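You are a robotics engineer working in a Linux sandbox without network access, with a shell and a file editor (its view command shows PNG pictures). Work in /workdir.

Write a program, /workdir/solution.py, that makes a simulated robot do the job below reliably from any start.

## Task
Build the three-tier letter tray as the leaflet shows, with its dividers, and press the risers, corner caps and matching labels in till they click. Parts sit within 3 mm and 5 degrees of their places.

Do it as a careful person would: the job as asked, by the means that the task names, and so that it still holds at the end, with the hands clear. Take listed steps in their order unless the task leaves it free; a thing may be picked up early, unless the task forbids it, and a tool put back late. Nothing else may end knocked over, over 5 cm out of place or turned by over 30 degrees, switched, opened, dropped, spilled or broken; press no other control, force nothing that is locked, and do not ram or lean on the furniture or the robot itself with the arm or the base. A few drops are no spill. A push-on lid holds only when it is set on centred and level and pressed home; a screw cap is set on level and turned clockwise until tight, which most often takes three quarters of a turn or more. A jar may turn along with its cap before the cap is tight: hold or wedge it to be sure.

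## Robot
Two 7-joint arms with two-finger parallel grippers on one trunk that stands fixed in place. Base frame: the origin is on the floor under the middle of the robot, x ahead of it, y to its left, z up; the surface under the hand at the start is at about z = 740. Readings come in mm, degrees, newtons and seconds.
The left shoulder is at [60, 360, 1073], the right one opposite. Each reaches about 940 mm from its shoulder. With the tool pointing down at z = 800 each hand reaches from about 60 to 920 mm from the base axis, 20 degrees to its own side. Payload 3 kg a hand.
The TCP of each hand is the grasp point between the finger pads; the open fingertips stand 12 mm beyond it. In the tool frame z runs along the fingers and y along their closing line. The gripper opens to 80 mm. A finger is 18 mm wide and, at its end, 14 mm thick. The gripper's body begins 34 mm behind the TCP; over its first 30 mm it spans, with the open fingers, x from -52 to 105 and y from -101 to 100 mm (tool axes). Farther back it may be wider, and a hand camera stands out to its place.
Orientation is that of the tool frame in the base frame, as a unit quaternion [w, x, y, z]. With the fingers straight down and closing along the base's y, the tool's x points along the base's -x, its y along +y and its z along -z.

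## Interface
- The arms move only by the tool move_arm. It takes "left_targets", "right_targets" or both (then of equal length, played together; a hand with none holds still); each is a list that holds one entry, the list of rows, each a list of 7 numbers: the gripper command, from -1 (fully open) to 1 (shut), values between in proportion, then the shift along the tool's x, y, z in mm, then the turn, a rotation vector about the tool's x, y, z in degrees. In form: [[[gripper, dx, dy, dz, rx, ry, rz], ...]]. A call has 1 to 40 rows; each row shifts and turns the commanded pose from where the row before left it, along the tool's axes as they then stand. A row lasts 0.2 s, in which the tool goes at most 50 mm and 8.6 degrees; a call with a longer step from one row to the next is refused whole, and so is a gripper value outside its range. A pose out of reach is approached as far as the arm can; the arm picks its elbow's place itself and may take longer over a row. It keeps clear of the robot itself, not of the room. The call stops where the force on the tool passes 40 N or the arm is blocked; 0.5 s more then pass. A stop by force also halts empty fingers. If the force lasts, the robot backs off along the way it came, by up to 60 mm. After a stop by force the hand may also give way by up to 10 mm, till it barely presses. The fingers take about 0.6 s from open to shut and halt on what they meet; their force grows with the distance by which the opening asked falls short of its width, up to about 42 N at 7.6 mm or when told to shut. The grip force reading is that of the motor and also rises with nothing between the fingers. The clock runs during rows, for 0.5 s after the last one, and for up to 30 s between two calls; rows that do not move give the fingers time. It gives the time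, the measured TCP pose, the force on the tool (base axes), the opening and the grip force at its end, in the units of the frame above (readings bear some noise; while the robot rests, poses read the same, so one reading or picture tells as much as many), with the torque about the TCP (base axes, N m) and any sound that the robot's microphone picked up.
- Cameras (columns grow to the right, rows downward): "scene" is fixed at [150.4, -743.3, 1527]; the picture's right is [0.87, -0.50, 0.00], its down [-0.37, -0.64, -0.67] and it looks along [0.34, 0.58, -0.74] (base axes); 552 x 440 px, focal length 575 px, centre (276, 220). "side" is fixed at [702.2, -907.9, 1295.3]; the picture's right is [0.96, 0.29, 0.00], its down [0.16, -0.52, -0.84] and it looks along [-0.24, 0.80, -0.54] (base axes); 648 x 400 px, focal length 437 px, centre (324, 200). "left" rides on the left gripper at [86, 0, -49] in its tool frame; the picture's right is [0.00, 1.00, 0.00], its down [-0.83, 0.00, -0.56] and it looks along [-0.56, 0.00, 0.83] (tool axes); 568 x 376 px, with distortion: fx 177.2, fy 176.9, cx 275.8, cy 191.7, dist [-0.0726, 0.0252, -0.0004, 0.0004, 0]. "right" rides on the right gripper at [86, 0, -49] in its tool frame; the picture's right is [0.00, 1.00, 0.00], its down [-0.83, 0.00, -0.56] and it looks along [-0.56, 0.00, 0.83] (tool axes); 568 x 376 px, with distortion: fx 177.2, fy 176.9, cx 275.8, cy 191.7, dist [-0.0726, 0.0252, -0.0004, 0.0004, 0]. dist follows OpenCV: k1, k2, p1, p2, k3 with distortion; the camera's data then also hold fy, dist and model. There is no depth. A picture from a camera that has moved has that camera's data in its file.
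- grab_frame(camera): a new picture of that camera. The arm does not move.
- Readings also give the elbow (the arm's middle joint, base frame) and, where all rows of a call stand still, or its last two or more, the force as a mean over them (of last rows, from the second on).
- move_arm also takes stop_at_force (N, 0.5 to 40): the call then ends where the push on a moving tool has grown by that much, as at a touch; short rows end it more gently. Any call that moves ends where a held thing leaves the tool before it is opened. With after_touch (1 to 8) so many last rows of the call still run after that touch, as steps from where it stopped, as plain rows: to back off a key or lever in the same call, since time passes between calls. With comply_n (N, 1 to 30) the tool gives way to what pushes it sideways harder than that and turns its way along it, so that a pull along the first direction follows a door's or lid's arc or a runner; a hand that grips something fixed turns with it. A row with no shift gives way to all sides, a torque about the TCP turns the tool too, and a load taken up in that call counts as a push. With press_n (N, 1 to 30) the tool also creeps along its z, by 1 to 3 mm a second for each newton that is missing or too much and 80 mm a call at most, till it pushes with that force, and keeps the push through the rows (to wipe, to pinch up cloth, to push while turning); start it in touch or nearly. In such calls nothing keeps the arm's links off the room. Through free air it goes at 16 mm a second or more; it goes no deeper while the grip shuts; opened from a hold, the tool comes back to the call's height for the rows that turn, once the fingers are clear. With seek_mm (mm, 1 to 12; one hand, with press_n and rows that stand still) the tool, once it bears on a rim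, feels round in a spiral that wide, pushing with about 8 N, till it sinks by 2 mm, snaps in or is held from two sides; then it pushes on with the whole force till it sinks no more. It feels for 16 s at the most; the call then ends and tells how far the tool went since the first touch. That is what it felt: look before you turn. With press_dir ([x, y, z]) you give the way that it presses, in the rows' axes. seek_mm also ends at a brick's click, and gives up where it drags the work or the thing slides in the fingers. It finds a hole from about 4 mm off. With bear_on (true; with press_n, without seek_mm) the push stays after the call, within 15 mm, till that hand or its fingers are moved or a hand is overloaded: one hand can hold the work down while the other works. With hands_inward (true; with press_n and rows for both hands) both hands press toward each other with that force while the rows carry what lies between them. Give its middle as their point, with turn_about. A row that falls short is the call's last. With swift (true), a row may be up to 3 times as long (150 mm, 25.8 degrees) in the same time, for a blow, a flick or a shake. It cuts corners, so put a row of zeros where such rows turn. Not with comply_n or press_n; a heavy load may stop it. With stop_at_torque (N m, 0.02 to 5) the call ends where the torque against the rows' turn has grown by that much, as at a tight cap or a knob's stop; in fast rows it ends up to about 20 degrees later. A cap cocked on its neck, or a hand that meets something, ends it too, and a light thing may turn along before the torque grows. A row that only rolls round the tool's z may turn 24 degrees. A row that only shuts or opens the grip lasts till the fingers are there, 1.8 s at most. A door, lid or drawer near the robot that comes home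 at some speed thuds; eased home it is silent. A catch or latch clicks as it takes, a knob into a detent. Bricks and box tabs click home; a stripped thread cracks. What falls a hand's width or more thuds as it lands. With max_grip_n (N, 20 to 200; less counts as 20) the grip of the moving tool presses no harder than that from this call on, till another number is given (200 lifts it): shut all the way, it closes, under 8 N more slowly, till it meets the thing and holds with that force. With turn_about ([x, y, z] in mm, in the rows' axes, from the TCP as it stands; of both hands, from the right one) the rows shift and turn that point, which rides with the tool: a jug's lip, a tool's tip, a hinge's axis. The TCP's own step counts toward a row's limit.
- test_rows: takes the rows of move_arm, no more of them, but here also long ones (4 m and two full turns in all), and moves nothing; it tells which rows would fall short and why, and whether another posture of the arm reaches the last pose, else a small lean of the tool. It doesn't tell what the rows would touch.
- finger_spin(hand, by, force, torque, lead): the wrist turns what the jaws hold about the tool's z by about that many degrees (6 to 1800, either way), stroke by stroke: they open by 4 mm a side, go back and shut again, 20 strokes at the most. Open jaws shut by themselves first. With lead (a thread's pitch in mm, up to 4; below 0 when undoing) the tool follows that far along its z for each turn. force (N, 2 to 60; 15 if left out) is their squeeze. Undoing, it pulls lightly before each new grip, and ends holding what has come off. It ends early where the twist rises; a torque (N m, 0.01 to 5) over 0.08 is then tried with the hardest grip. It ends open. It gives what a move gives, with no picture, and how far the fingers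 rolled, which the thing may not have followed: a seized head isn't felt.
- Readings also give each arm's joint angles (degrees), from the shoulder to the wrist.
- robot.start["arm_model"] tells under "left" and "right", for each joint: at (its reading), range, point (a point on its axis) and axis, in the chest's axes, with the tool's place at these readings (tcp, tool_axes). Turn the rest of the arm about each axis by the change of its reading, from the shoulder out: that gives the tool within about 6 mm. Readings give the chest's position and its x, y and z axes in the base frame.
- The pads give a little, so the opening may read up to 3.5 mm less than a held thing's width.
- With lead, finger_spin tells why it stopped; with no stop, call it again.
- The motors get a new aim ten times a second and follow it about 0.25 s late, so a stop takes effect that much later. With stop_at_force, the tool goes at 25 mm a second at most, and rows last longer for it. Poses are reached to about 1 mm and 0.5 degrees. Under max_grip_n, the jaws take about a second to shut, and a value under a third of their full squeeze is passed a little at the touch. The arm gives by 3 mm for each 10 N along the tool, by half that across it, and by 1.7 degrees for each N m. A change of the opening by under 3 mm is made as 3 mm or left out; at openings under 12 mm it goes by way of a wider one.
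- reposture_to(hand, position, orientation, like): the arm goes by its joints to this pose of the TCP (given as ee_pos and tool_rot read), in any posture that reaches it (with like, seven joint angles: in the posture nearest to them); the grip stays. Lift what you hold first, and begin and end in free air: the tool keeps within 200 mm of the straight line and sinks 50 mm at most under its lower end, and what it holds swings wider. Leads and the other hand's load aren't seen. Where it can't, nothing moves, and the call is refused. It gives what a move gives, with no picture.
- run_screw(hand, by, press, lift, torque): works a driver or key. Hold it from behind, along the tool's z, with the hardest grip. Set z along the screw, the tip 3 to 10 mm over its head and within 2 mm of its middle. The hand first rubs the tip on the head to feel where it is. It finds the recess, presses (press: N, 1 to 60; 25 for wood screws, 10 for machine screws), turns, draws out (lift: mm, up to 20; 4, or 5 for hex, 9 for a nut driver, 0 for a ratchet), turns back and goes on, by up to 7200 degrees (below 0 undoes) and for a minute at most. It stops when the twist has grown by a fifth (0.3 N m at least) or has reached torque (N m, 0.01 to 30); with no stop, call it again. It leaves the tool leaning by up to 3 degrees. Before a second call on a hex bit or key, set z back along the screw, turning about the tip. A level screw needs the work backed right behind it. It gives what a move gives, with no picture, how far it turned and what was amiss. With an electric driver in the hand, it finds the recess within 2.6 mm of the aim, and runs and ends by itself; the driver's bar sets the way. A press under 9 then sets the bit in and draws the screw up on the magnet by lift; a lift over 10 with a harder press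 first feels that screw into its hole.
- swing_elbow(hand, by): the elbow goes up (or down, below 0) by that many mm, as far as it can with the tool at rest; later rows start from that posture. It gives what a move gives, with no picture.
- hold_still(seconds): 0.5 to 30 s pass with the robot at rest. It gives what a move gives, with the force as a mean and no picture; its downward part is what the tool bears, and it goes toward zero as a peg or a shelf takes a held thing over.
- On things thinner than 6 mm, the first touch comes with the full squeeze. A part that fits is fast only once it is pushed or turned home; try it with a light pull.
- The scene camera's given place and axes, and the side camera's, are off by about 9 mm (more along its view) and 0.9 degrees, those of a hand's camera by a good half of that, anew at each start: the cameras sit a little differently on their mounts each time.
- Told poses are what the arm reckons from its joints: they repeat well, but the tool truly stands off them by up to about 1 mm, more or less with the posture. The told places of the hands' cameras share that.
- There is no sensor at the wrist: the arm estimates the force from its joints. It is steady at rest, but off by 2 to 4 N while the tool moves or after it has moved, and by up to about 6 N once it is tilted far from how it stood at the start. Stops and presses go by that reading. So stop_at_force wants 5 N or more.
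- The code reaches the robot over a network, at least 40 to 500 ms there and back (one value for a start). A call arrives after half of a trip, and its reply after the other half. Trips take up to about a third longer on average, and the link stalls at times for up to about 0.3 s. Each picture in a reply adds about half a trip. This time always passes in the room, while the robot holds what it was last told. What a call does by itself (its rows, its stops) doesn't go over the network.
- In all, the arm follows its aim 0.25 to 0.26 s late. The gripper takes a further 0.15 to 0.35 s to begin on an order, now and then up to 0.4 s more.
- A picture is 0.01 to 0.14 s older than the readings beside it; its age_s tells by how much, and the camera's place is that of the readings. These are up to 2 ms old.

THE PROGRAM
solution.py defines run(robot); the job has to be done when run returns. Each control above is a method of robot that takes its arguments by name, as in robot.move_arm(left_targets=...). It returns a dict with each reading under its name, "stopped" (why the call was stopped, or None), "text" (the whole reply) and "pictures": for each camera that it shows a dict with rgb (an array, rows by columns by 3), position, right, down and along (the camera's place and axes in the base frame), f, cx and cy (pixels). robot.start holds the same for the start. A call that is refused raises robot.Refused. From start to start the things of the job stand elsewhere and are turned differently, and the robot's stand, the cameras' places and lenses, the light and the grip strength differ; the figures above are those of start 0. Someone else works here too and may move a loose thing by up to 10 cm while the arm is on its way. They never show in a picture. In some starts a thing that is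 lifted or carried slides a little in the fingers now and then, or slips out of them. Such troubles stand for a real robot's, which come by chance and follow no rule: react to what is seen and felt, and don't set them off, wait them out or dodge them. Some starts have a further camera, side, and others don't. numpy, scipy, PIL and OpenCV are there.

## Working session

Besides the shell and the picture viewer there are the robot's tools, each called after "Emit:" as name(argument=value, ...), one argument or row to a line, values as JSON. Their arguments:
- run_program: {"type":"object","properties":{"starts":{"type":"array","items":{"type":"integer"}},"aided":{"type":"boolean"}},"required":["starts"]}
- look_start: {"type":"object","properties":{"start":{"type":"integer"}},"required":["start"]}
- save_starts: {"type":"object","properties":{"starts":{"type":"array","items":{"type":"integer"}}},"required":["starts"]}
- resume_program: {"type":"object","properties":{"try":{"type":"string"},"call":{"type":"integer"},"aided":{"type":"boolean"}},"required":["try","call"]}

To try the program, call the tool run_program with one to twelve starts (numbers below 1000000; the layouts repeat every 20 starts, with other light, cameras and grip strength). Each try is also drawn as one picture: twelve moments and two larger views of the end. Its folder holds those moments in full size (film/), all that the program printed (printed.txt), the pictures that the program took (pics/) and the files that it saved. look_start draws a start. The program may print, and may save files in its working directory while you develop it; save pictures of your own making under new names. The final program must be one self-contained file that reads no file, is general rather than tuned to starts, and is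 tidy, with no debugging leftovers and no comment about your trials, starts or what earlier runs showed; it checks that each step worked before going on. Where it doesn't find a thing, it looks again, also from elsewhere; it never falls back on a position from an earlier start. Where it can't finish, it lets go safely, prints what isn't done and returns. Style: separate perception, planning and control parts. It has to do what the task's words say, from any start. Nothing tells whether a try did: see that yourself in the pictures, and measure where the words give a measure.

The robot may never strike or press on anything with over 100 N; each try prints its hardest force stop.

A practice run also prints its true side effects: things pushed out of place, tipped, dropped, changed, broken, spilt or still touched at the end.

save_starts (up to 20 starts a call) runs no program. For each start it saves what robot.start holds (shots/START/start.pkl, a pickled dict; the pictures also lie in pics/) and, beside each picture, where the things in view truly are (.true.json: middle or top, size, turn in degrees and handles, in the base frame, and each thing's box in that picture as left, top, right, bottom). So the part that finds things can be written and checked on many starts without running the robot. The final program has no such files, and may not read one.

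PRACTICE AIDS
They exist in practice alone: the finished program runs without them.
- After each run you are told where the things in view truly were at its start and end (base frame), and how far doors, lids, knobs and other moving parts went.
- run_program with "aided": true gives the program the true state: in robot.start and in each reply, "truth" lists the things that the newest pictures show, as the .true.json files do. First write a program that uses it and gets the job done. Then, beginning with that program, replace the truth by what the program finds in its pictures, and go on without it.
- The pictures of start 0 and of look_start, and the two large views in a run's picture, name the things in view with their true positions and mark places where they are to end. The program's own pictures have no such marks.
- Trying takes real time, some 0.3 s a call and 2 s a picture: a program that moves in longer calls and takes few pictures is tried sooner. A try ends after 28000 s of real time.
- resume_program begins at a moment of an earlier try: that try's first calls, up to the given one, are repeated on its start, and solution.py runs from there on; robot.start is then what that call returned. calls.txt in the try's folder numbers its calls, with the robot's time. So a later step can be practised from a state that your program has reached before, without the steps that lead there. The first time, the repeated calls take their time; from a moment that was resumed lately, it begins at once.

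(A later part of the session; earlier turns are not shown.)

View /workdir/v/a.png

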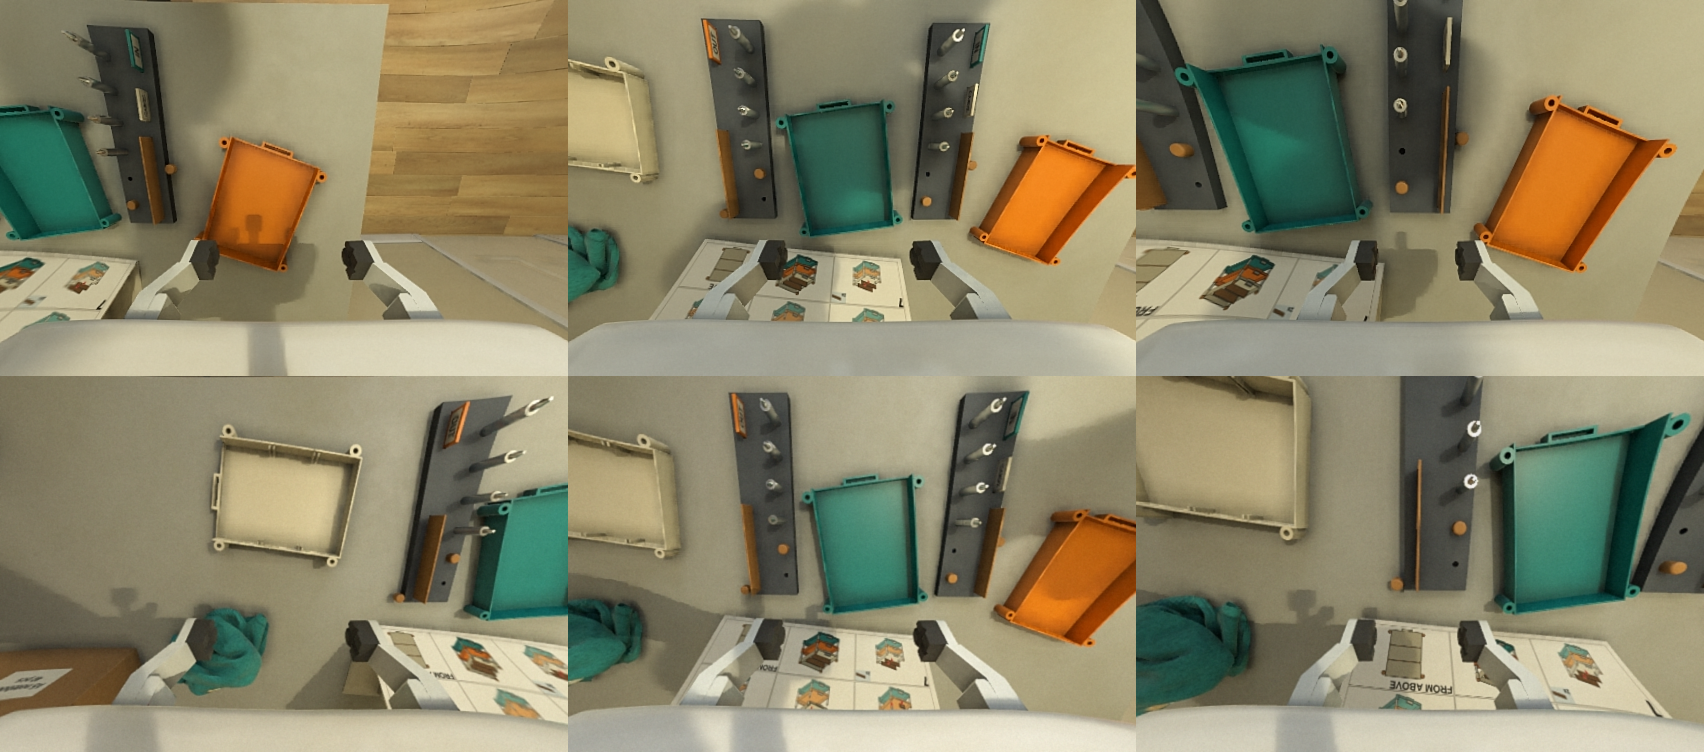

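```bash
cd /workdir && cat build.sh && wc -l src/*.py && cat src/00_head.py src/10_geometry.py
```

```text
#!/bin/bash
cd /workdir; cat src/*.py "$@" > solution.py; cat src/*.py > lib.py
   18 src/00_head.py
  341 src/10_geometry.py
  261 src/20_vision.py
   34 src/40_planning.py
   56 src/50_control.py
  710 total
"""Build the three-tier letter tray in the order of its leaflet.

Lengths are in mm, angles in degrees, forces in newtons. A pose is a 4x4 matrix.

  geometry    poses, and the shapes of the parts and of the hand
  perception  finds the parts in the hand cameras' pictures and fits their edges
  planning    chooses grasps and routes that keep the hand clear of everything
  control     moves the arms and feels for contact
  job         the leaflet's steps, each checked before the next
"""
import functools
import itertools

import cv2
import numpy as np
from scipy.ndimage import maximum_filter
from scipy.spatial.transform import Rotation


# ======================================================================== geometry

UP = np.array([0.0, 0.0, 1.0])
TABLE_Z = 740.0


def pose(xyz=(0, 0, 0), yaw=0.0):
    return twist([*xyz, 0, 0, yaw])


def twist(vector):
    """The pose with this shift (first three) and rotation vector (last three)."""
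    matrix = np.eye(4)
    matrix[:3, :3] = Rotation.from_rotvec(np.asarray(vector[3:6], float), degrees=True).as_matrix()
    matrix[:3, 3] = vector[:3]
    return matrix


def untwist(matrix):
    return np.r_[matrix[:3, 3], Rotation.from_matrix(matrix[:3, :3]).as_rotvec(degrees=True)]


def inv(matrix):
    result = np.eye(4)
    result[:3, :3] = matrix[:3, :3].T
    result[:3, 3] = -matrix[:3, :3].T @ matrix[:3, 3]
    return result


def apply(matrix, points):
    return np.asarray(points, float) @ matrix[:3, :3].T + matrix[:3, 3]


def shifted(matrix, offset):
    return pose(offset) @ matrix


def raised(matrix, height):
    return shifted(matrix, height * UP)


def nudged(matrix, vector):
    """Shift a pose and turn it about its own origin, both in the outer axes."""
    result = matrix.copy()
    result[:3, :3] = twist(vector)[:3, :3] @ matrix[:3, :3]
    result[:3, 3] += vector[:3]
    return result


def difference(a, b):
    """The vector that nudges pose b onto pose a."""
    turn = Rotation.from_matrix(a[:3, :3] @ b[:3, :3].T).as_rotvec(degrees=True)
    return np.r_[a[:3, 3] - b[:3, 3], turn]


def wrap(angle):
    return (angle + 180.0) % 360.0 - 180.0


def yaw_of(matrix):
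    return np.degrees(np.arctan2(matrix[1, 0], matrix[0, 0]))


def tilt_of(matrix):
    return np.degrees(np.arccos(np.clip(matrix[2, 2], -1, 1)))


def tool_pose(xyz, yaw=0.0, pitch=0.0, roll=0.0):
    """A tool that points down. At yaw 0 its camera is on the robot's side; pitch raises the camera."""
    matrix = pose(xyz)
    matrix[:3, :3] = Rotation.from_euler("ZYX", [yaw, pitch, roll], degrees=True).as_matrix() * (-1, 1, -1)
    return matrix


def tool_angles(tool):
    """The yaw, pitch and roll that tool_pose takes."""
    return Rotation.from_matrix(tool[:3, :3] * (-1, 1, -1)).as_euler("ZYX", degrees=True)


def norm(vectors):
    return np.linalg.norm(vectors, axis=-1)


class Edges:
    """Sample points on edges, with their tangents.

    dark points to the side known to be darker (or is zero), twin leads to a close parallel
    edge (or is zero), and weight says how far the edge is to be trusted.
    """

    FIELDS = ("point", "tangent", "dark", "twin", "weight")

    def __init__(self, point, tangent, dark=(0, 0, 0), twin=(0, 0, 0), weight=1.0):
        self.point = np.asarray(point, float).reshape(-1, 3)
        self.tangent, self.dark, self.twin = (
            np.broadcast_to(np.asarray(v, float), self.point.shape) for v in (tangent, dark, twin))
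        self.weight = np.broadcast_to(np.asarray(weight, float), len(self.point))

    @staticmethod
    def join(parts):
        return Edges(*(np.concatenate([getattr(p, name) for p in parts]) for name in Edges.FIELDS))

    @staticmethod
    def line(a, b, step=1.5, **kind):
        a, b = np.array(a, float), np.array(b, float)
        count = max(2, int(norm(b - a) / step))
        return Edges(a + (b - a) * ((np.arange(count) + 0.5) / count)[:, None], (b - a) / count, **kind)

    @staticmethod
    def ring(centre, radius, span=(0, 360), hole=False, step=1.0, **kind):
        arc = np.radians(span[1] - span[0])
        count = max(6, int(arc * radius / step))
        angle = np.radians(span[0]) + arc * (np.arange(count) + 0.5) / count
        out = np.c_[np.cos(angle), np.sin(angle), np.zeros(count)]
        return Edges(np.array(centre) + radius * out, np.cross(UP, out) * arc * radius / count,
                     dark=-out * hole, **kind)

    def moved(self, matrix):
        turn = matrix[:3, :3].T
        return Edges(apply(matrix, self.point), self.tangent @ turn, self.dark @ turn,
                     self.twin @ turn, self.weight)

    def only(self, keep):
        return Edges(*(getattr(self, name)[keep] for name in Edges.FIELDS))


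class Shape:
    """A rigid thing made of boxes and upright cones, with the edges that show in a picture."""

    def __init__(self, boxes=(), cones=(), edges=(), outlined=()):
        self.boxes = np.sort(np.array(boxes, float).reshape(-1, 3, 2), axis=2)   # per axis: from, to
        self.cones = np.array(cones, float).reshape(-1, 6)                        # x, y, z0, z1, r0, r1
        self.edges = Edges.join(edges) if edges else None
        self.outlined = outlined                                                  # cones whose sides show
        self.skin = self._skin()

    def _skin(self, step=5.0):
        """Points spread over the surface, for the clearance checks."""
        points = []
        for box in self.boxes:
            axes = [np.linspace(lo, hi, 2 + int((hi - lo) / step)) for lo, hi in box]
            grid = np.stack(np.meshgrid(*axes, indexing="ij"), -1).reshape(-1, 3)
            on_face = (grid[:, :, None] == box).any(2)
            on_grid = (np.round(grid / step) % 3 == 0).any(1)
            points.append(grid[(on_face.sum(1) >= 2) | (on_face.any(1) & on_grid)])
        for x, y, z0, z1, r0, r1 in self.cones:
            for share in np.linspace(0, 1, 2 + int((z1 - z0) / step)):
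                radius = r0 + share * (r1 - r0)
                points.append(Edges.ring((x, y, z0 + share * (z1 - z0)), radius, step=step).point)
        return np.vstack(points)

    def edges_from(self, eye):
        """The fixed edges, and the sides of the round parts as seen from this point."""
        parts = [self.edges]
        for index in self.outlined:
            x, y, z0, z1, r0, r1 = self.cones[index]
            toward = eye[:2] - (x, y)
            radius_at_eye = r0 + (r1 - r0) * (eye[2] - z0) / (z1 - z0)
            if abs(radius_at_eye) < 0.95 * norm(toward):
                spread = np.arccos(radius_at_eye / norm(toward))
                for angle in np.arctan2(toward[1], toward[0]) + np.array([-spread, spread]):
                    c, s = np.cos(angle), np.sin(angle)
                    parts.append(Edges.line((x + r0 * c, y + r0 * s, z0), (x + r1 * c, y + r1 * s, z1),
                                            step=1.0, weight=0.5))
        return Edges.join(parts)

    def hides(self, eye, points, margin):
        """Which points this shape, grown by margin, hides from the eye."""
        way = points - eye
        hidden = np.zeros(len(points), bool)
        with np.errstate(all="ignore"):
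            for box in self.boxes:
                t0, t1 = (box[:, 0] - margin - eye) / way, (box[:, 1] + margin - eye) / way
                enter, leave = np.minimum(t0, t1).max(1), np.maximum(t0, t1).min(1)
                hidden |= (enter < leave) & (enter < 1) & (leave > 0)
            for x, y, z0, z1, r0, r1 in self.cones:
                offset, radius = eye[:2] - (x, y), min(r0, r1) + margin
                a, b = (way[:, :2] ** 2).sum(1), way[:, :2] @ offset
                root = np.sqrt(b * b - a * (offset @ offset - radius ** 2))
                t0, t1 = (z0 - margin - eye[2]) / way[:, 2], (z1 + margin - eye[2]) / way[:, 2]
                enter = np.maximum((-b - root) / a, np.minimum(t0, t1))
                leave = np.minimum((-b + root) / a, np.maximum(t0, t1))
                hidden |= (enter < leave) & (enter < 1) & (leave > 0)
        return hidden

    def distance(self, points):
        """How far the nearest of the points is from this shape; below zero if it is inside."""
        nearest = np.inf
        if len(points):
            for box in self.boxes:
                gap = np.maximum(box[:, 0] - points, points - box[:, 1])
                nearest = min(nearest, (norm(np.maximum(gap, 0)) + np.minimum(gap.max(1), 0)).min())
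            for x, y, z0, z1, r0, r1 in self.cones:
                gap = np.c_[norm(points[:, :2] - (x, y)) - max(r0, r1),
                            np.maximum(z0 - points[:, 2], points[:, 2] - z1)]
                nearest = min(nearest, (norm(np.maximum(gap, 0)) + np.minimum(gap.max(1), 0)).min())
        return nearest


def outline(xs, ys, z, inside_dark=False, trim=1.0, step=1.5, **kind):
    """The four edges of a level rectangle."""
    edges = []
    for sign, x, y in zip((1, -1), xs, ys):
        edges.append(Edges.line((x, ys[0] + trim, z), (x, ys[1] - trim, z), min(step, 1.0),
                                dark=(sign * inside_dark, 0, 0), **kind))
        edges.append(Edges.line((xs[0] + trim, y, z), (xs[1] - trim, y, z), step,
                                dark=(0, sign * inside_dark, 0), **kind))
    return edges


def strip(a, b, across, **kind):
    """Both edges of a narrow face whose middle runs from a to b."""
    half = np.array(across, float) / 2
    return [Edges.line(a + s * half, b + s * half, twin=-2 * s * half, **kind) for s in (-1, 1)]


# A tray's origin is under the middle of its floor, and its label pocket is at -y.
TRAY_HEIGHT, TRAY_FLOOR, TEAL_FEET = 30.0, 2.5, 2.0
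WALL_X, WALL_Y, WALL = 79.6, 109.3, 2.7
CORNERS = [(-88.0, -98.0), (88.0, -98.0), (-88.0, 98.0), (88.0, 98.0)]
POCKET_Y, POCKET_TOP, POCKET_FLOOR = -115.6, 13.8, 2.0
SLOT_YS, RIB_TOP = (-30.0, 39.8), 27.0
PIN = 8.0
RISER_BODY, RISER_TOP = 41.5, 53.0
CAP_HEAD = 11.0
LABEL_SIZE, DIVIDER_SIZE = (48.0, 5.0, 28.0), (155.0, 3.0, 38.0)
RACK_SIZE, RACK_ROW, RACK_DEPTH = (330.0, 90.0, 14.0), 27.0, 8.0
RACK_HOLES, RACK_LABELS, RACK_DIVIDER = (-125.0, -75.0, -25.0, 25.0, 75.0, 125.0), (-128.0, -49.0), 78.0
LEAFLET_SIZE, LEAFLET_LEAN = (425.0, 300.0), 30.0


def tray_shape(ribbed=False):
    top, half = TRAY_HEIGHT, WALL / 2
    width, length = WALL_X + half, WALL_Y + half
    boxes = [[(-width, width), (-length, length), (0, TRAY_FLOOR)],
             [(-width, width), (WALL_Y - half, length), (0, top)],
             [(-width, width), (-length - 1, half - WALL_Y), (0, POCKET_TOP)],
             [(-29, 29), (-122, -length), (0, POCKET_TOP)]]
    edges = outline((-24.4, 24.4), (POCKET_Y - 2.8, POCKET_Y + 2.8), POCKET_TOP, inside_dark=True)
    edges += strip((-76, WALL_Y, top), (76, WALL_Y, top), (0, WALL, 0), step=4, weight=0.4)
    edges.append(Edges.line((-26, -121.1, POCKET_TOP), (26, -121.1, POCKET_TOP), 3, weight=0.4))
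    for s in (-1, 1):
        edges += strip((s * 31, -WALL_Y, POCKET_TOP), (s * 76, -WALL_Y, POCKET_TOP), (0, WALL, 0), step=4, weight=0.4)
        boxes.append([(s * (WALL_X - half), s * width), (-length, length), (0, top)])
        edges += strip((s * WALL_X, -88, top), (s * WALL_X, 88, top), (WALL, 0, 0), step=4, weight=0.4)
        for y, side in itertools.product(SLOT_YS * ribbed, (-1, 1)):
            boxes.append([(s * 72.3, s * WALL_X), (y + side * 2.1, y + side * 4.65), (0, RIB_TOP)])
    for x, y in CORNERS:
        outward = 0 if x > 0 else 180
        edges.append(Edges.ring((x, y, top), 4.05, hole=True, step=0.8))
        edges.append(Edges.ring((x, y, top), 9.0, (outward - 120, outward + 120)))
    return Shape(boxes, [(x, y, 0, top, 9, 9) for x, y in CORNERS], edges)


def riser_shape():
    cones = [(0, 0, 0, RISER_BODY, 7, 7), (0, 0, RISER_BODY, RISER_TOP - 6, 3.8, 3.8),
             (0, 0, RISER_TOP - 6, RISER_TOP, 3.8, 1.5), (0, 0, -3, 0, 3.8, 3.8), (0, 0, -PIN, -3, 1.5, 3.8)]
    edges = [Edges.ring((0, 0, RISER_BODY), 7, step=0.7), Edges.ring((0, 0, 0), 7, step=0.7, weight=0.5),
             Edges.ring((0, 0, RISER_TOP), 1.5, step=0.5), Edges.ring((0, 0, -PIN), 1.5, step=0.5)]
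    return Shape(cones=cones, edges=edges, outlined=range(5))


def cap_shape():
    cones = [(0, 0, 0, CAP_HEAD, 9, 9), (0, 0, -3, 0, 3.8, 3.8), (0, 0, -PIN, -3, 1.5, 3.8)]
    edges = [Edges.ring((0, 0, CAP_HEAD), 9, step=0.7), Edges.ring((0, 0, 0), 9, step=0.7, weight=0.5),
             Edges.ring((0, 0, -PIN), 1.5, step=0.5)]
    return Shape(cones=cones, edges=edges, outlined=range(3))


def plate_shape(size):
    """A label or divider standing on its lower edge, with its length along x."""
    x, y, top = size[0] / 2, size[1] / 2, size[2]
    edges = []
    for z in (0, top):
        edges += strip((1 - x, 0, z), (x - 1, 0, z), (0, 2 * y, 0))
        edges += [Edges.line((s * x, 0.5 - y, z), (s * x, y - 0.5, z), step=0.5) for s in (-1, 1)]
    for s in (-1, 1):
        edges += strip((s * x, 0, 1), (s * x, 0, top - 1), (0, 2 * y, 0), step=1.0)
    return Shape([[(-x, x), (-y, y), (0, top)]], edges=edges)


def rack_shape():
    """The dark block that the small parts stand in; its origin is in the middle of its top."""
    x, y = RACK_SIZE[0] / 2, RACK_SIZE[1] / 2
    return Shape([[(-x, x), (-y, y), (-RACK_SIZE[2], 0)]], edges=outline((-x, x), (-y, y), 0, step=3))


PAD_X, PAD_TOP, PAD_TIP, PAD_THICKNESS = 9.64, -4.5, 9.7, 9.2
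FINGER_TIP = 12.0
HAND_BODY = [[(-24, 24), (-101, 101), (-112, -34)], [(-52, -24), (-17, 17), (-81, -42)]]
HAND_FITTINGS = [[(66, 113), (-22, 22), (-85, -36)], [(24, 75), (-6, 6), (-98, -64)], [(0, 68), (0, 90), (-160, -110)]]


@functools.lru_cache(maxsize=None)
def hand_shape(opening, fittings=True):
    """The gripper with its camera and wrist, in the tool's frame. Its edges are those of the pads."""
    boxes, edges = HAND_BODY + HAND_FITTINGS * fittings, []
    for s in (-1, 1):
        for x, (y0, y1), zs in ((9.6, (0, 14.5), (-6, FINGER_TIP)), (10, (8, 20), (-13, -6)),
                                (11, (12, 26), (-22, -13)), (12, (10, 26.5), (-34, -22))):
            boxes.append([(-x, x), (s * (opening / 2 + y0), s * (opening / 2 + y1)), zs])
        inner, outer = s * (opening / 2 + 1.5), s * (opening / 2 + PAD_THICKNESS)
        edges += [Edges.line((PAD_X, inner, PAD_TIP), (PAD_X, outer - s, PAD_TIP), 0.7, dark=(0, 0, -1)),
                  Edges.line((-PAD_X, inner, PAD_TOP), (-PAD_X, outer - s, PAD_TOP), 0.7, dark=(1, 0, 0)),
                  Edges.line((PAD_X, outer, PAD_TOP + 1), (PAD_X, outer, PAD_TIP - 1), 1.0, dark=(0, -s, 0)),
                  Edges.line((PAD_X - 2, outer, PAD_TOP), (1 - PAD_X, outer, PAD_TOP), 1.5, dark=(0, -s, 0))]
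    return Shape(boxes, [(0, 0, -300, -108, 46, 46)], edges)


TRAY, RIBBED_TRAY = tray_shape(), tray_shape(ribbed=True)
RISER, CAP, RACK = riser_shape(), cap_shape(), rack_shape()
LABEL, DIVIDER = plate_shape(LABEL_SIZE), plate_shape(DIVIDER_SIZE)


class Thing:
    """Something on the table. Its pose is kept relative to whatever it stands in."""

    def __init__(self, name, shape, local, parent=None):
        self.name, self.shape, self.local, self.parent = name, shape, local, parent

    @property
    def pose(self):
        return self.local if self.parent is None else self.parent.pose @ self.local

    @pose.setter
    def pose(self, value):
        self.local = value if self.parent is None else inv(self.parent.pose) @ value

    def attach(self, parent, local=None):
        world = self.pose
        self.parent = parent
        if local is None:
            self.pose = world
        else:
            self.local = local

    @property
    def root(self):
        return self if self.parent is None else self.parent.root
```

```bash
cd /workdir && cat src/20_vision.py src/40_planning.py src/50_control.py dbg.py dev/s1.py
```

```text
# ====================================================================== perception

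NOMINAL_MOUNT = np.array([[0, -0.8268, -0.5625, 86.0], [1, 0, 0, 0], [0, -0.5625, 0.8268, -48.3], [0, 0, 0, 1]])
DIRECTIONS = np.radians(np.arange(8) * 22.5)
COARSE, FINE = (8, 6, 4, 3, 2, 1.5, 1.5), (3, 2, 1.5, 1.5)


class View:
    """One picture of a hand's camera. mount is where that camera really sits on the tool."""

    def __init__(self, picture, opening, mount=NOMINAL_MOUNT, offset=(0, 0, 0)):
        told = np.eye(4)
        told[:3, :3] = Rotation.from_matrix(np.c_[picture["right"], picture["down"], picture["along"]]).as_matrix()
        told[:3, 3] = np.array(picture["position"]) - offset
        self.tool = told @ inv(NOMINAL_MOUNT)
        self.mount, self.hand = mount, hand_shape(round(opening, 1), fittings=False)
        self.image = np.asarray(picture["rgb"], np.float32)
        self.focal = np.array([picture["f"], picture.get("fy", picture["f"])])
        self.centre = np.array([picture["cx"], picture["cy"]]) - 0.5
        self.lens = np.array(picture.get("dist", np.zeros(5)), float)

    @property
    def camera(self):
        return self.tool @ self.mount

    def project(self, points):
        local = apply(inv(self.camera), points)
        depth = np.maximum(local[..., 2], 0.3 * norm(local[..., :2]) + 1e-6)
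        x, y = local[..., 0] / depth, local[..., 1] / depth
        k1, k2, p1, p2, k3 = self.lens
        r2 = x * x + y * y
        scale = 1 + r2 * (k1 + r2 * (k2 + r2 * k3))
        return np.stack([x * scale + 2 * p1 * x * y + p2 * (r2 + 2 * x * x),
                         y * scale + p1 * (r2 + 2 * y * y) + 2 * p2 * x * y], -1) * self.focal + self.centre

    def sample(self, pixels):
        pixels = pixels.astype(np.float32)
        return cv2.remap(self.image, pixels[..., 0], pixels[..., 1], cv2.INTER_CUBIC, None, cv2.BORDER_REPLICATE)

    def colours(self, points):
        return self.sample(self.project(points)[None])[0]

    def sees(self, points, blockers=(), hand_margin=0.7):
        """Which points lie in the picture, behind neither the hand nor the (shape, pose, margin) given."""
        pixels, eye = self.project(points), self.camera[:3, 3]
        seen = ((pixels > 3) & (pixels < np.array(self.image.shape[1::-1]) - 4)).all(1)
        for shape, where, margin in [(self.hand, self.tool, hand_margin)] + list(blockers):
            if margin is not None and seen.any():
                back = inv(where)
                seen[seen] = ~shape.hides(apply(back, eye), apply(back, points[seen]), margin)
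        return seen

    def edginess(self):
        """For each of eight directions, how clearly an edge runs that way through each pixel (0 to 255)."""
        smooth = cv2.GaussianBlur(self.image, (0, 0), 0.6)
        dx, dy = (cv2.Sobel(smooth, -1, *order, scale=1 / 8) for order in ((1, 0), (0, 1)))
        xx, xy, yy = (dx * dx).sum(2), (dx * dy).sum(2), (dy * dy).sum(2)
        total = xx + yy + max(36.0, 12 * float(np.median(xx + yy)))
        return np.array([np.clip(255 * ((yy - xx) * np.cos(2 * a) - 2 * xy * np.sin(2 * a)) / total, 0, 255)
                         for a in DIRECTIONS], np.uint8)

    def edge_grid(self, xs, ys, z):
        """The edginess of a level grid of points, by the direction that an edge has on the table."""
        pixels = self.project(np.stack(np.meshgrid(xs, ys, [z], indexing="ij"), -1)[:, :, 0])
        along_x, along_y = np.gradient(pixels, axis=(0, 1))
        size = np.array(self.image.shape[1::-1])
        inside = ((pixels > 1) & (pixels < size - 2)).all(-1)
        if not inside.any():
            return np.zeros((8, *inside.shape), np.uint8)
        blur = np.ones([1 + 2 * int(np.percentile(norm(along_x[inside]), 80) / 2)] * 2, np.uint8)
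        edginess = np.array([cv2.dilate(channel, blur) for channel in self.edginess])
        column, row = np.moveaxis(np.clip(np.rint(pixels), 0, size - 1).astype(int), -1, 0)
        return np.array([edginess[direction_of(np.cos(a) * along_x + np.sin(a) * along_y), row, column] * inside
                         for a in DIRECTIONS])


def direction_of(vectors):
    return np.rint(np.arctan2(vectors[..., 1], vectors[..., 0]) / DIRECTIONS[1]).astype(int) % 8


class Match:
    """Model edges compared with a picture: how far across each lies the picture's nearest edge."""

    def __init__(self, view, edges, reach):
        self.point = edges.point
        self.pixel = view.project(edges.point)
        slope = np.stack([view.project(edges.point + 0.05 * axis) - self.pixel for axis in np.eye(3)], -1) / 0.05
        along = np.einsum("nij,nj->ni", slope, edges.tangent)
        length = norm(along) + 1e-9
        self.normal = np.c_[along[:, 1], -along[:, 0]] / length[:, None]
        self.slope = np.einsum("ni,nij->nj", self.normal, slope)
        twin_gap = np.abs((self.slope * edges.twin).sum(1))
        blurred = np.where(norm(edges.twin) > 0, np.clip((twin_gap - 1.5) / 2.5, 0.2, 1) ** 2, 1)
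        self.share = edges.weight * np.minimum(length, 1.5)
        self.offset, self.contrast = self._search(view, np.sign((self.slope * edges.dark).sum(1)), reach)
        self.weight = self.share * self.contrast ** 2 / (self.contrast ** 2 + 15 ** 2) * (blurred if reach < 3.5 else 1)

    def _search(self, view, dark_side, reach):
        if not len(self.point):
            return np.zeros(0), np.zeros(0)
        steps = np.arange(-reach - 1.0, reach + 1.01, 0.5)
        line = self.pixel[:, None] + steps[:, None] * self.normal[:, None]
        sideways = self.normal[:, None, ::-1] * (-1, 1)
        profile = sum(view.sample(line + k * sideways) for k in (-0.8, 0, 0.8)) / 3
        change = profile[:, 2:] - profile[:, :-2]
        strength, steps = norm(change), steps[1:-1]
        middle = strength[:, 1:-1]
        peak = (middle >= strength[:, 2:]) & (middle > strength[:, :-2])
        peak &= change[:, 1:-1].sum(2) * dark_side[:, None] <= 0
        merit = peak * np.sqrt(middle) * np.exp(-(steps[1:-1] / reach) ** 2)
        best, rows = merit.argmax(1) + 1, np.arange(len(merit))
        before, at, after = (strength[rows, best + k] for k in (-1, 0, 1))
        offset = steps[best] + 0.25 * (before - after) / np.minimum(before - 2 * at + after, -1e-6)
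        found = merit.max(1) > 0
        return offset * found, at * found

    def jacobian(self, frame):
        """Pixels per mm and per degree of the model's motion, along and about the axes of frame."""
        slope = self.slope @ frame[:3, :3]
        return np.c_[slope, np.radians(np.cross(apply(inv(frame), self.point), slope))]

    @property
    def agreeing(self):
        return (self.share * (np.abs(self.offset) < 0.7) * np.clip(self.contrast / 8 - 0.5, 0, 1)).sum()


def solve_robustly(jacobian, offset, weight, reach, drift, spread):
    """The step that best explains the offsets, given how far each unknown has drifted and may spread."""
    step, prior = np.zeros(len(spread)), 1 / np.asarray(spread, float) ** 2
    for _ in range(6):
        trust = weight / (1 + ((offset - jacobian @ step) / (0.3 * reach)) ** 2) / 0.5 ** 2
        information = jacobian.T @ (jacobian * trust[:, None]) + np.diag(prior)
        step = np.linalg.solve(information, jacobian.T @ (trust * offset) - prior * drift)
    return step, np.linalg.inv(information)


def visible_edges(view, group, others):
    """The edges of the (shape, pose) pairs in group that neither they nor the others hide."""
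    eye = view.camera[:3, 3]
    edges = Edges.join([shape.edges_from(apply(inv(where), eye)).moved(where) for shape, where in group])
    blockers = [(s, p, -0.3) for s, p in group] + [(s, p, 1.2) for s, p in others]
    return edges.only(view.sees(edges.point, blockers))


def match_group(view, group, others, reach):
    return Match(view, visible_edges(view, group, others), reach)


def match_pads(view, reach):
    edges = view.hand.edges.moved(view.tool)
    return Match(view, edges, reach)


class Fit:
    """The pose at which a rigid group of shapes best agrees with some views.

    members are (shape, pose in the group); spread is how far the guess may be off, along and
    about its own axes. score is the share of the visible edges that the pictures confirm.
    """

    def __init__(self, members, guess, views, spread, reaches=FINE, others=()):
        self.pose = guess
        for reach in reaches:
            group = [(shape, self.pose @ local) for shape, local in members]
            matches = [match_group(view, group, others, reach) for view in views]
            step, covariance = solve_robustly(
                np.vstack([m.jacobian(self.pose) for m in matches]),
                np.concatenate([m.offset for m in matches]), np.concatenate([m.weight for m in matches]),
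                reach, untwist(inv(guess) @ self.pose), spread)
            self.pose = self.pose @ twist(step)
        self.matches = matches
        self.support = sum(m.agreeing for m in matches)
        self.score = self.support / max(sum(m.share.sum() for m in matches), 1.0)
        self.merit = self.score * self.support / (self.support + 20)
        self.error = np.sqrt(np.diag(covariance))


def sweep(templates, guess, reach, turn, cell, count):
    """Slide and turn level edges over the table; give the poses at which the pictures show them best.

    templates are (edges as they lie at guess, the views to look in).
    """
    steps = np.ceil(np.broadcast_to(reach, 2) / cell).astype(int)
    radius = max(norm(edges.point[:, :2] - guess[:2, 3]).max(initial=cell) for edges, _ in templates)
    yaws = np.linspace(-turn, turn, 1 + 2 * int(np.ceil(np.radians(turn) * radius / cell)))
    scores = np.zeros((len(yaws), *(2 * steps + 1)), np.float32)
    for edges, views in templates:
        heights = np.rint(edges.point[:, 2] / (3 * cell))
        for height in np.unique(heights):
            layer = edges.only(heights == height)
            turned = [layer.moved(nudged(guess, [0, 0, 0, 0, 0, yaw]) @ inv(guess)) for yaw in yaws]
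            cells = np.rint((np.array([t.point[:, :2] for t in turned]) - guess[:2, 3]) / cell).astype(int)
            low, high = cells.min((0, 1)), cells.max((0, 1))
            xs, ys = (guess[k, 3] + cell * np.arange(low[k] - steps[k], high[k] + steps[k] + 1) for k in (0, 1))
            grid = np.max([view.edge_grid(xs, ys, layer.point[:, 2].mean()) for view in views], axis=0)
            windows = np.lib.stride_tricks.sliding_window_view(grid, scores.shape[1:], axis=(1, 2))
            for score, t, (i, j) in zip(scores, turned, np.moveaxis(cells - low, 2, 1)):
                score += np.einsum("n,nij->ij", layer.weight.astype(np.float32), windows[direction_of(t.tangent), i, j])
    peaks = np.argwhere(scores == maximum_filter(scores, 5, mode="nearest"))
    peaks = peaks[np.argsort(-scores[tuple(peaks.T)])[:count]]
    return [nudged(guess, [*((peak[1:] - steps) * cell), 0, 0, 0, yaws[peak[0]]]) for peak in peaks]


def level_edges(edges, most):
    """At most so many of the edges that run level."""
    level = np.flatnonzero(np.abs(edges.tangent[:, 2]) < 0.2 * norm(edges.tangent))
    return edges.only(level[::1 + len(level) // most])


def locate(members, guess, views, reach, turn, spread, others=()):
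    """The best fit of a group that stands within reach mm and turn degrees of the guess."""
    group = [(shape, guess @ local) for shape, local in members]
    templates = [(level_edges(visible_edges(view, group, others), 200), [view]) for view in views]
    distance = min(norm(view.camera[:3, 3] - e.point).min(initial=400) for (e, _), view in zip(templates, views))
    cell = max(distance / 130, reach / 12)
    guesses = sweep(templates, guess, reach, turn, cell, 4) + [guess]
    return max((Fit(members, g, views, spread, FINE, others) for g in guesses), key=lambda fit: fit.merit)


def calibrate(views, sightings):
    """Where a camera sits on its tool, from its own finger pads and from trays seen from several sides.

    sightings are (tray, its views). The trays' poses are refined along with the camera's.
    """
    guesses = [tray.pose for tray, _ in sightings]
    told = [view.tool for view in views]
    correction = np.eye(4)
    count = 6 * (1 + len(sightings) + len(views))
    spread = np.r_[[5, 5, 5, 1, 1, 1], [20, 20, 3, 0.1, 0.1, 5] * len(sightings), ([0.3] * 3 + [0.06] * 3) * len(views)]
    for reach, with_trays in [(r, False) for r in (14, 10, 7, 5, 3)] + [(r, True) for r in COARSE + (1.5,)]:
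        blocks = []
        for view in views:
            match = match_pads(view, min(reach, 3) if with_trays else reach)
            blocks.append((match, {0: -match.jacobian(view.tool)}))
        for index, (tray, tray_views) in enumerate(sightings * with_trays):
            for view in tray_views:
                match = match_group(view, [(tray.shape, tray.pose)], (), reach)
                moved = -match.jacobian(view.tool)
                blocks.append((match, {0: moved, 1 + index: match.jacobian(tray.pose),
                                       1 + len(sightings) + views.index(view): moved}))
        rows = []
        for match, columns in blocks:
            rows.append(np.zeros((len(match.offset), count)))
            for index, block in columns.items():
                rows[-1][:, 6 * index:6 * index + 6] = block
        drift = np.concatenate([untwist(correction)]
                               + [untwist(inv(g) @ tray.pose) for g, (tray, _) in zip(guesses, sightings)]
                               + [untwist(inv(t) @ view.tool) for t, view in zip(told, views)])
        step, _ = solve_robustly(np.vstack(rows), np.concatenate([m.offset for m, _ in blocks]),
                                 np.concatenate([m.weight for m, _ in blocks]), reach, drift, spread)
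        steps = [twist(s) for s in step.reshape(-1, 6)]
        correction = steps[0] @ correction
        for (tray, _), move in zip(sightings, steps[1:]):
            tray.pose = tray.pose @ move
        for view, move in zip(views, steps[1 + len(sightings):]):
            view.tool, view.mount = view.tool @ move, correction @ NOMINAL_MOUNT
    pads = [match_pads(view, 1.5) for view in views]
    return correction @ NOMINAL_MOUNT, sum(m.agreeing for m in pads) / sum(m.share.sum() for m in pads)



# ======================================================================== planning

SIDES = {"left": 1, "right": -1}
WRIST_RANGE = 160.0


def shoulder(side):
    return np.array([60.0, 360.0 * SIDES[side], 1073.0])


def wrist_middle(side, xyz):
    """The yaw of a tool at this point when the wrist is in the middle of its range."""
    x, y, _ = xyz - shoulder(side)
    return np.degrees(np.arctan2(y, x)) - 45.0 * SIDES[side]


def wrist_turn(side, tool):
    return wrap(tool_angles(tool)[0] - wrist_middle(side, tool[:3, 3]))


def between(side, start, end, step, turn=8.0):
    """Poses from start to end, no more than a step apart, with the wrist going the way that it can."""
    a, b = (np.r_[t[:3, 3], wrist_middle(side, t[:3, 3]) + wrist_turn(side, t), tool_angles(t)[1:]]
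            for t in (start, end))
    count = int(np.ceil(max(norm(b[:3] - a[:3]) / step, np.abs(b[3:] - a[3:]).sum() / turn, 1e-6)))
    return [tool_pose(c[:3], *c[3:]) for c in np.linspace(a, b, count + 1)[1:]]


def viewpoint(eye, yaw=0.0, pitch=0.0):
    """The tool's pose that puts its camera at eye."""
    tool = tool_pose((0, 0, 0), yaw, pitch)
    return shifted(tool, eye - (tool @ NOMINAL_MOUNT)[:3, 3])


# ========================================================================= control

class Trouble(Exception):
    """A step did not go as it should have."""


class Arm:
    """One arm with its gripper and camera. Every move is reckoned from where the tool was last measured."""

    def __init__(self, robot, side):
        self.robot, self.side = robot, side
        self._read(robot.start)
        self.asked_opening = self.opening
        self.mount = NOMINAL_MOUNT
        self.camera_offset = robot.start["pictures"][side]["position"] - (self.tool @ NOMINAL_MOUNT)[:3, 3]

    def _read(self, reply):
        w, x, y, z = reply[self.side + "_tool_rot"]
        self.tool = pose(reply[self.side + "_ee_pos"])
        self.tool[:3, :3] = Rotation.from_quat([x, y, z, w]).as_matrix()
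        self.force = np.array(reply[self.side + "_force"])
        self.opening = reply[self.side + "_opening"]
        self.heard = reply.get("heard") or ""
        self.reply = reply

    def _play(self, poses, **options):
        """Send the poses as rows; give why they were cut short, if they were."""
        command = float(np.clip(1 - self.asked_opening / 40, -1, 1))
        rows = [[command, *map(float, untwist(inv(a) @ b))] for a, b in zip([self.tool] + poses, poses)]
        for first in range(0, len(rows), 40):
            reply = self.robot.move_arm(**{self.side + "_targets": [rows[first:first + 40]]}, **options)
            self._read(reply)
            if reply["stopped"] or "out of reach" in reply["text"]:
                return reply["stopped"] or "out of reach"
        return None

    def _poses(self, stops, step):
        stops = [self.tool, *stops]
        return [p for a, b in zip(stops, stops[1:]) for p in between(self.side, a, b, step)]

    def move(self, *stops, step=45.0):
        """Go through free air."""
        poses = self._poses(stops, step)
        stopped = self._play(poses + poses[-1:])
        if stopped:
            raise Trouble(f"the {self.side} arm was stopped: {stopped}")

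    def grip(self, opening):
        self.asked_opening = opening
        self._play([self.tool])

    def look(self):
        picture = self.robot.grab_frame(camera=self.side)["pictures"][self.side]
        return View(picture, self.opening, self.mount, self.camera_offset)
from lib import *
import pickle
from mont import mont
np.set_printoptions(precision=2,suppress=True,linewidth=170)
def load(f): return pickle.load(open(f,'rb'))
def draw(view,matches,sc=3,crop=None):
    im=cv2.resize(np.ascontiguousarray(view.image.astype(np.uint8)[:,:,::-1]),None,fx=sc,fy=sc,interpolation=cv2.INTER_CUBIC)
    for m in matches:
        for p,o,c in zip(m.pixel,m.offset,m.contrast):
            cv2.circle(im,tuple(np.round(((p+.5)*sc-.5)*16).astype(int)),14,(0,255,0) if abs(o)<.7 and c>6 else (255,0,255),-1,cv2.LINE_AA,4)
    if crop=='auto':
        p=np.vstack([m.pixel for m in matches]);lo=np.maximum(p.min(0)-10,0);hi=p.max(0)+10;crop=(*lo.astype(int),*hi.astype(int))
    if crop: im=im[int(crop[1]*sc):int(crop[3]*sc),int(crop[0]*sc):int(crop[2]*sc)]
    return im

import pickle
def run(robot):
    arms={s:Arm(robot,s) for s in SIDES}
    out={'truth':robot.start.get('truth'),'start':{k:v for k,v in robot.start.items() if k!='pictures'}}
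    park=lambda a: a.move(tool_pose([330,500*SIDES[a.side],1060],0))
    for a in arms.values(): a.move(raised(a.tool,max(0,1040-a.tool[2,3]))); park(a)
    for s,a in arms.items():
        k=SIDES[s]; L=out[s]=[]; out[s+'_offset']=a.camera_offset
        for (x,y,z,o) in [(470,450,1060,80),(430,230,1060,30),(480,20,1060,80),(520,190,990,50),(350,190,990,80)]:
            a.asked_opening=o
            try: a.move(viewpoint([x,k*y,z],0,20))
            except Trouble as e: print(e,a.reply['text'])
            a.move(viewpoint([x,k*y,z],0,20))
            L.append(dict(pic=robot.grab_frame(camera=s)['pictures'][s],open=a.opening))
        park(a)
    pickle.dump(out,open('survey.pkl','wb'))
```

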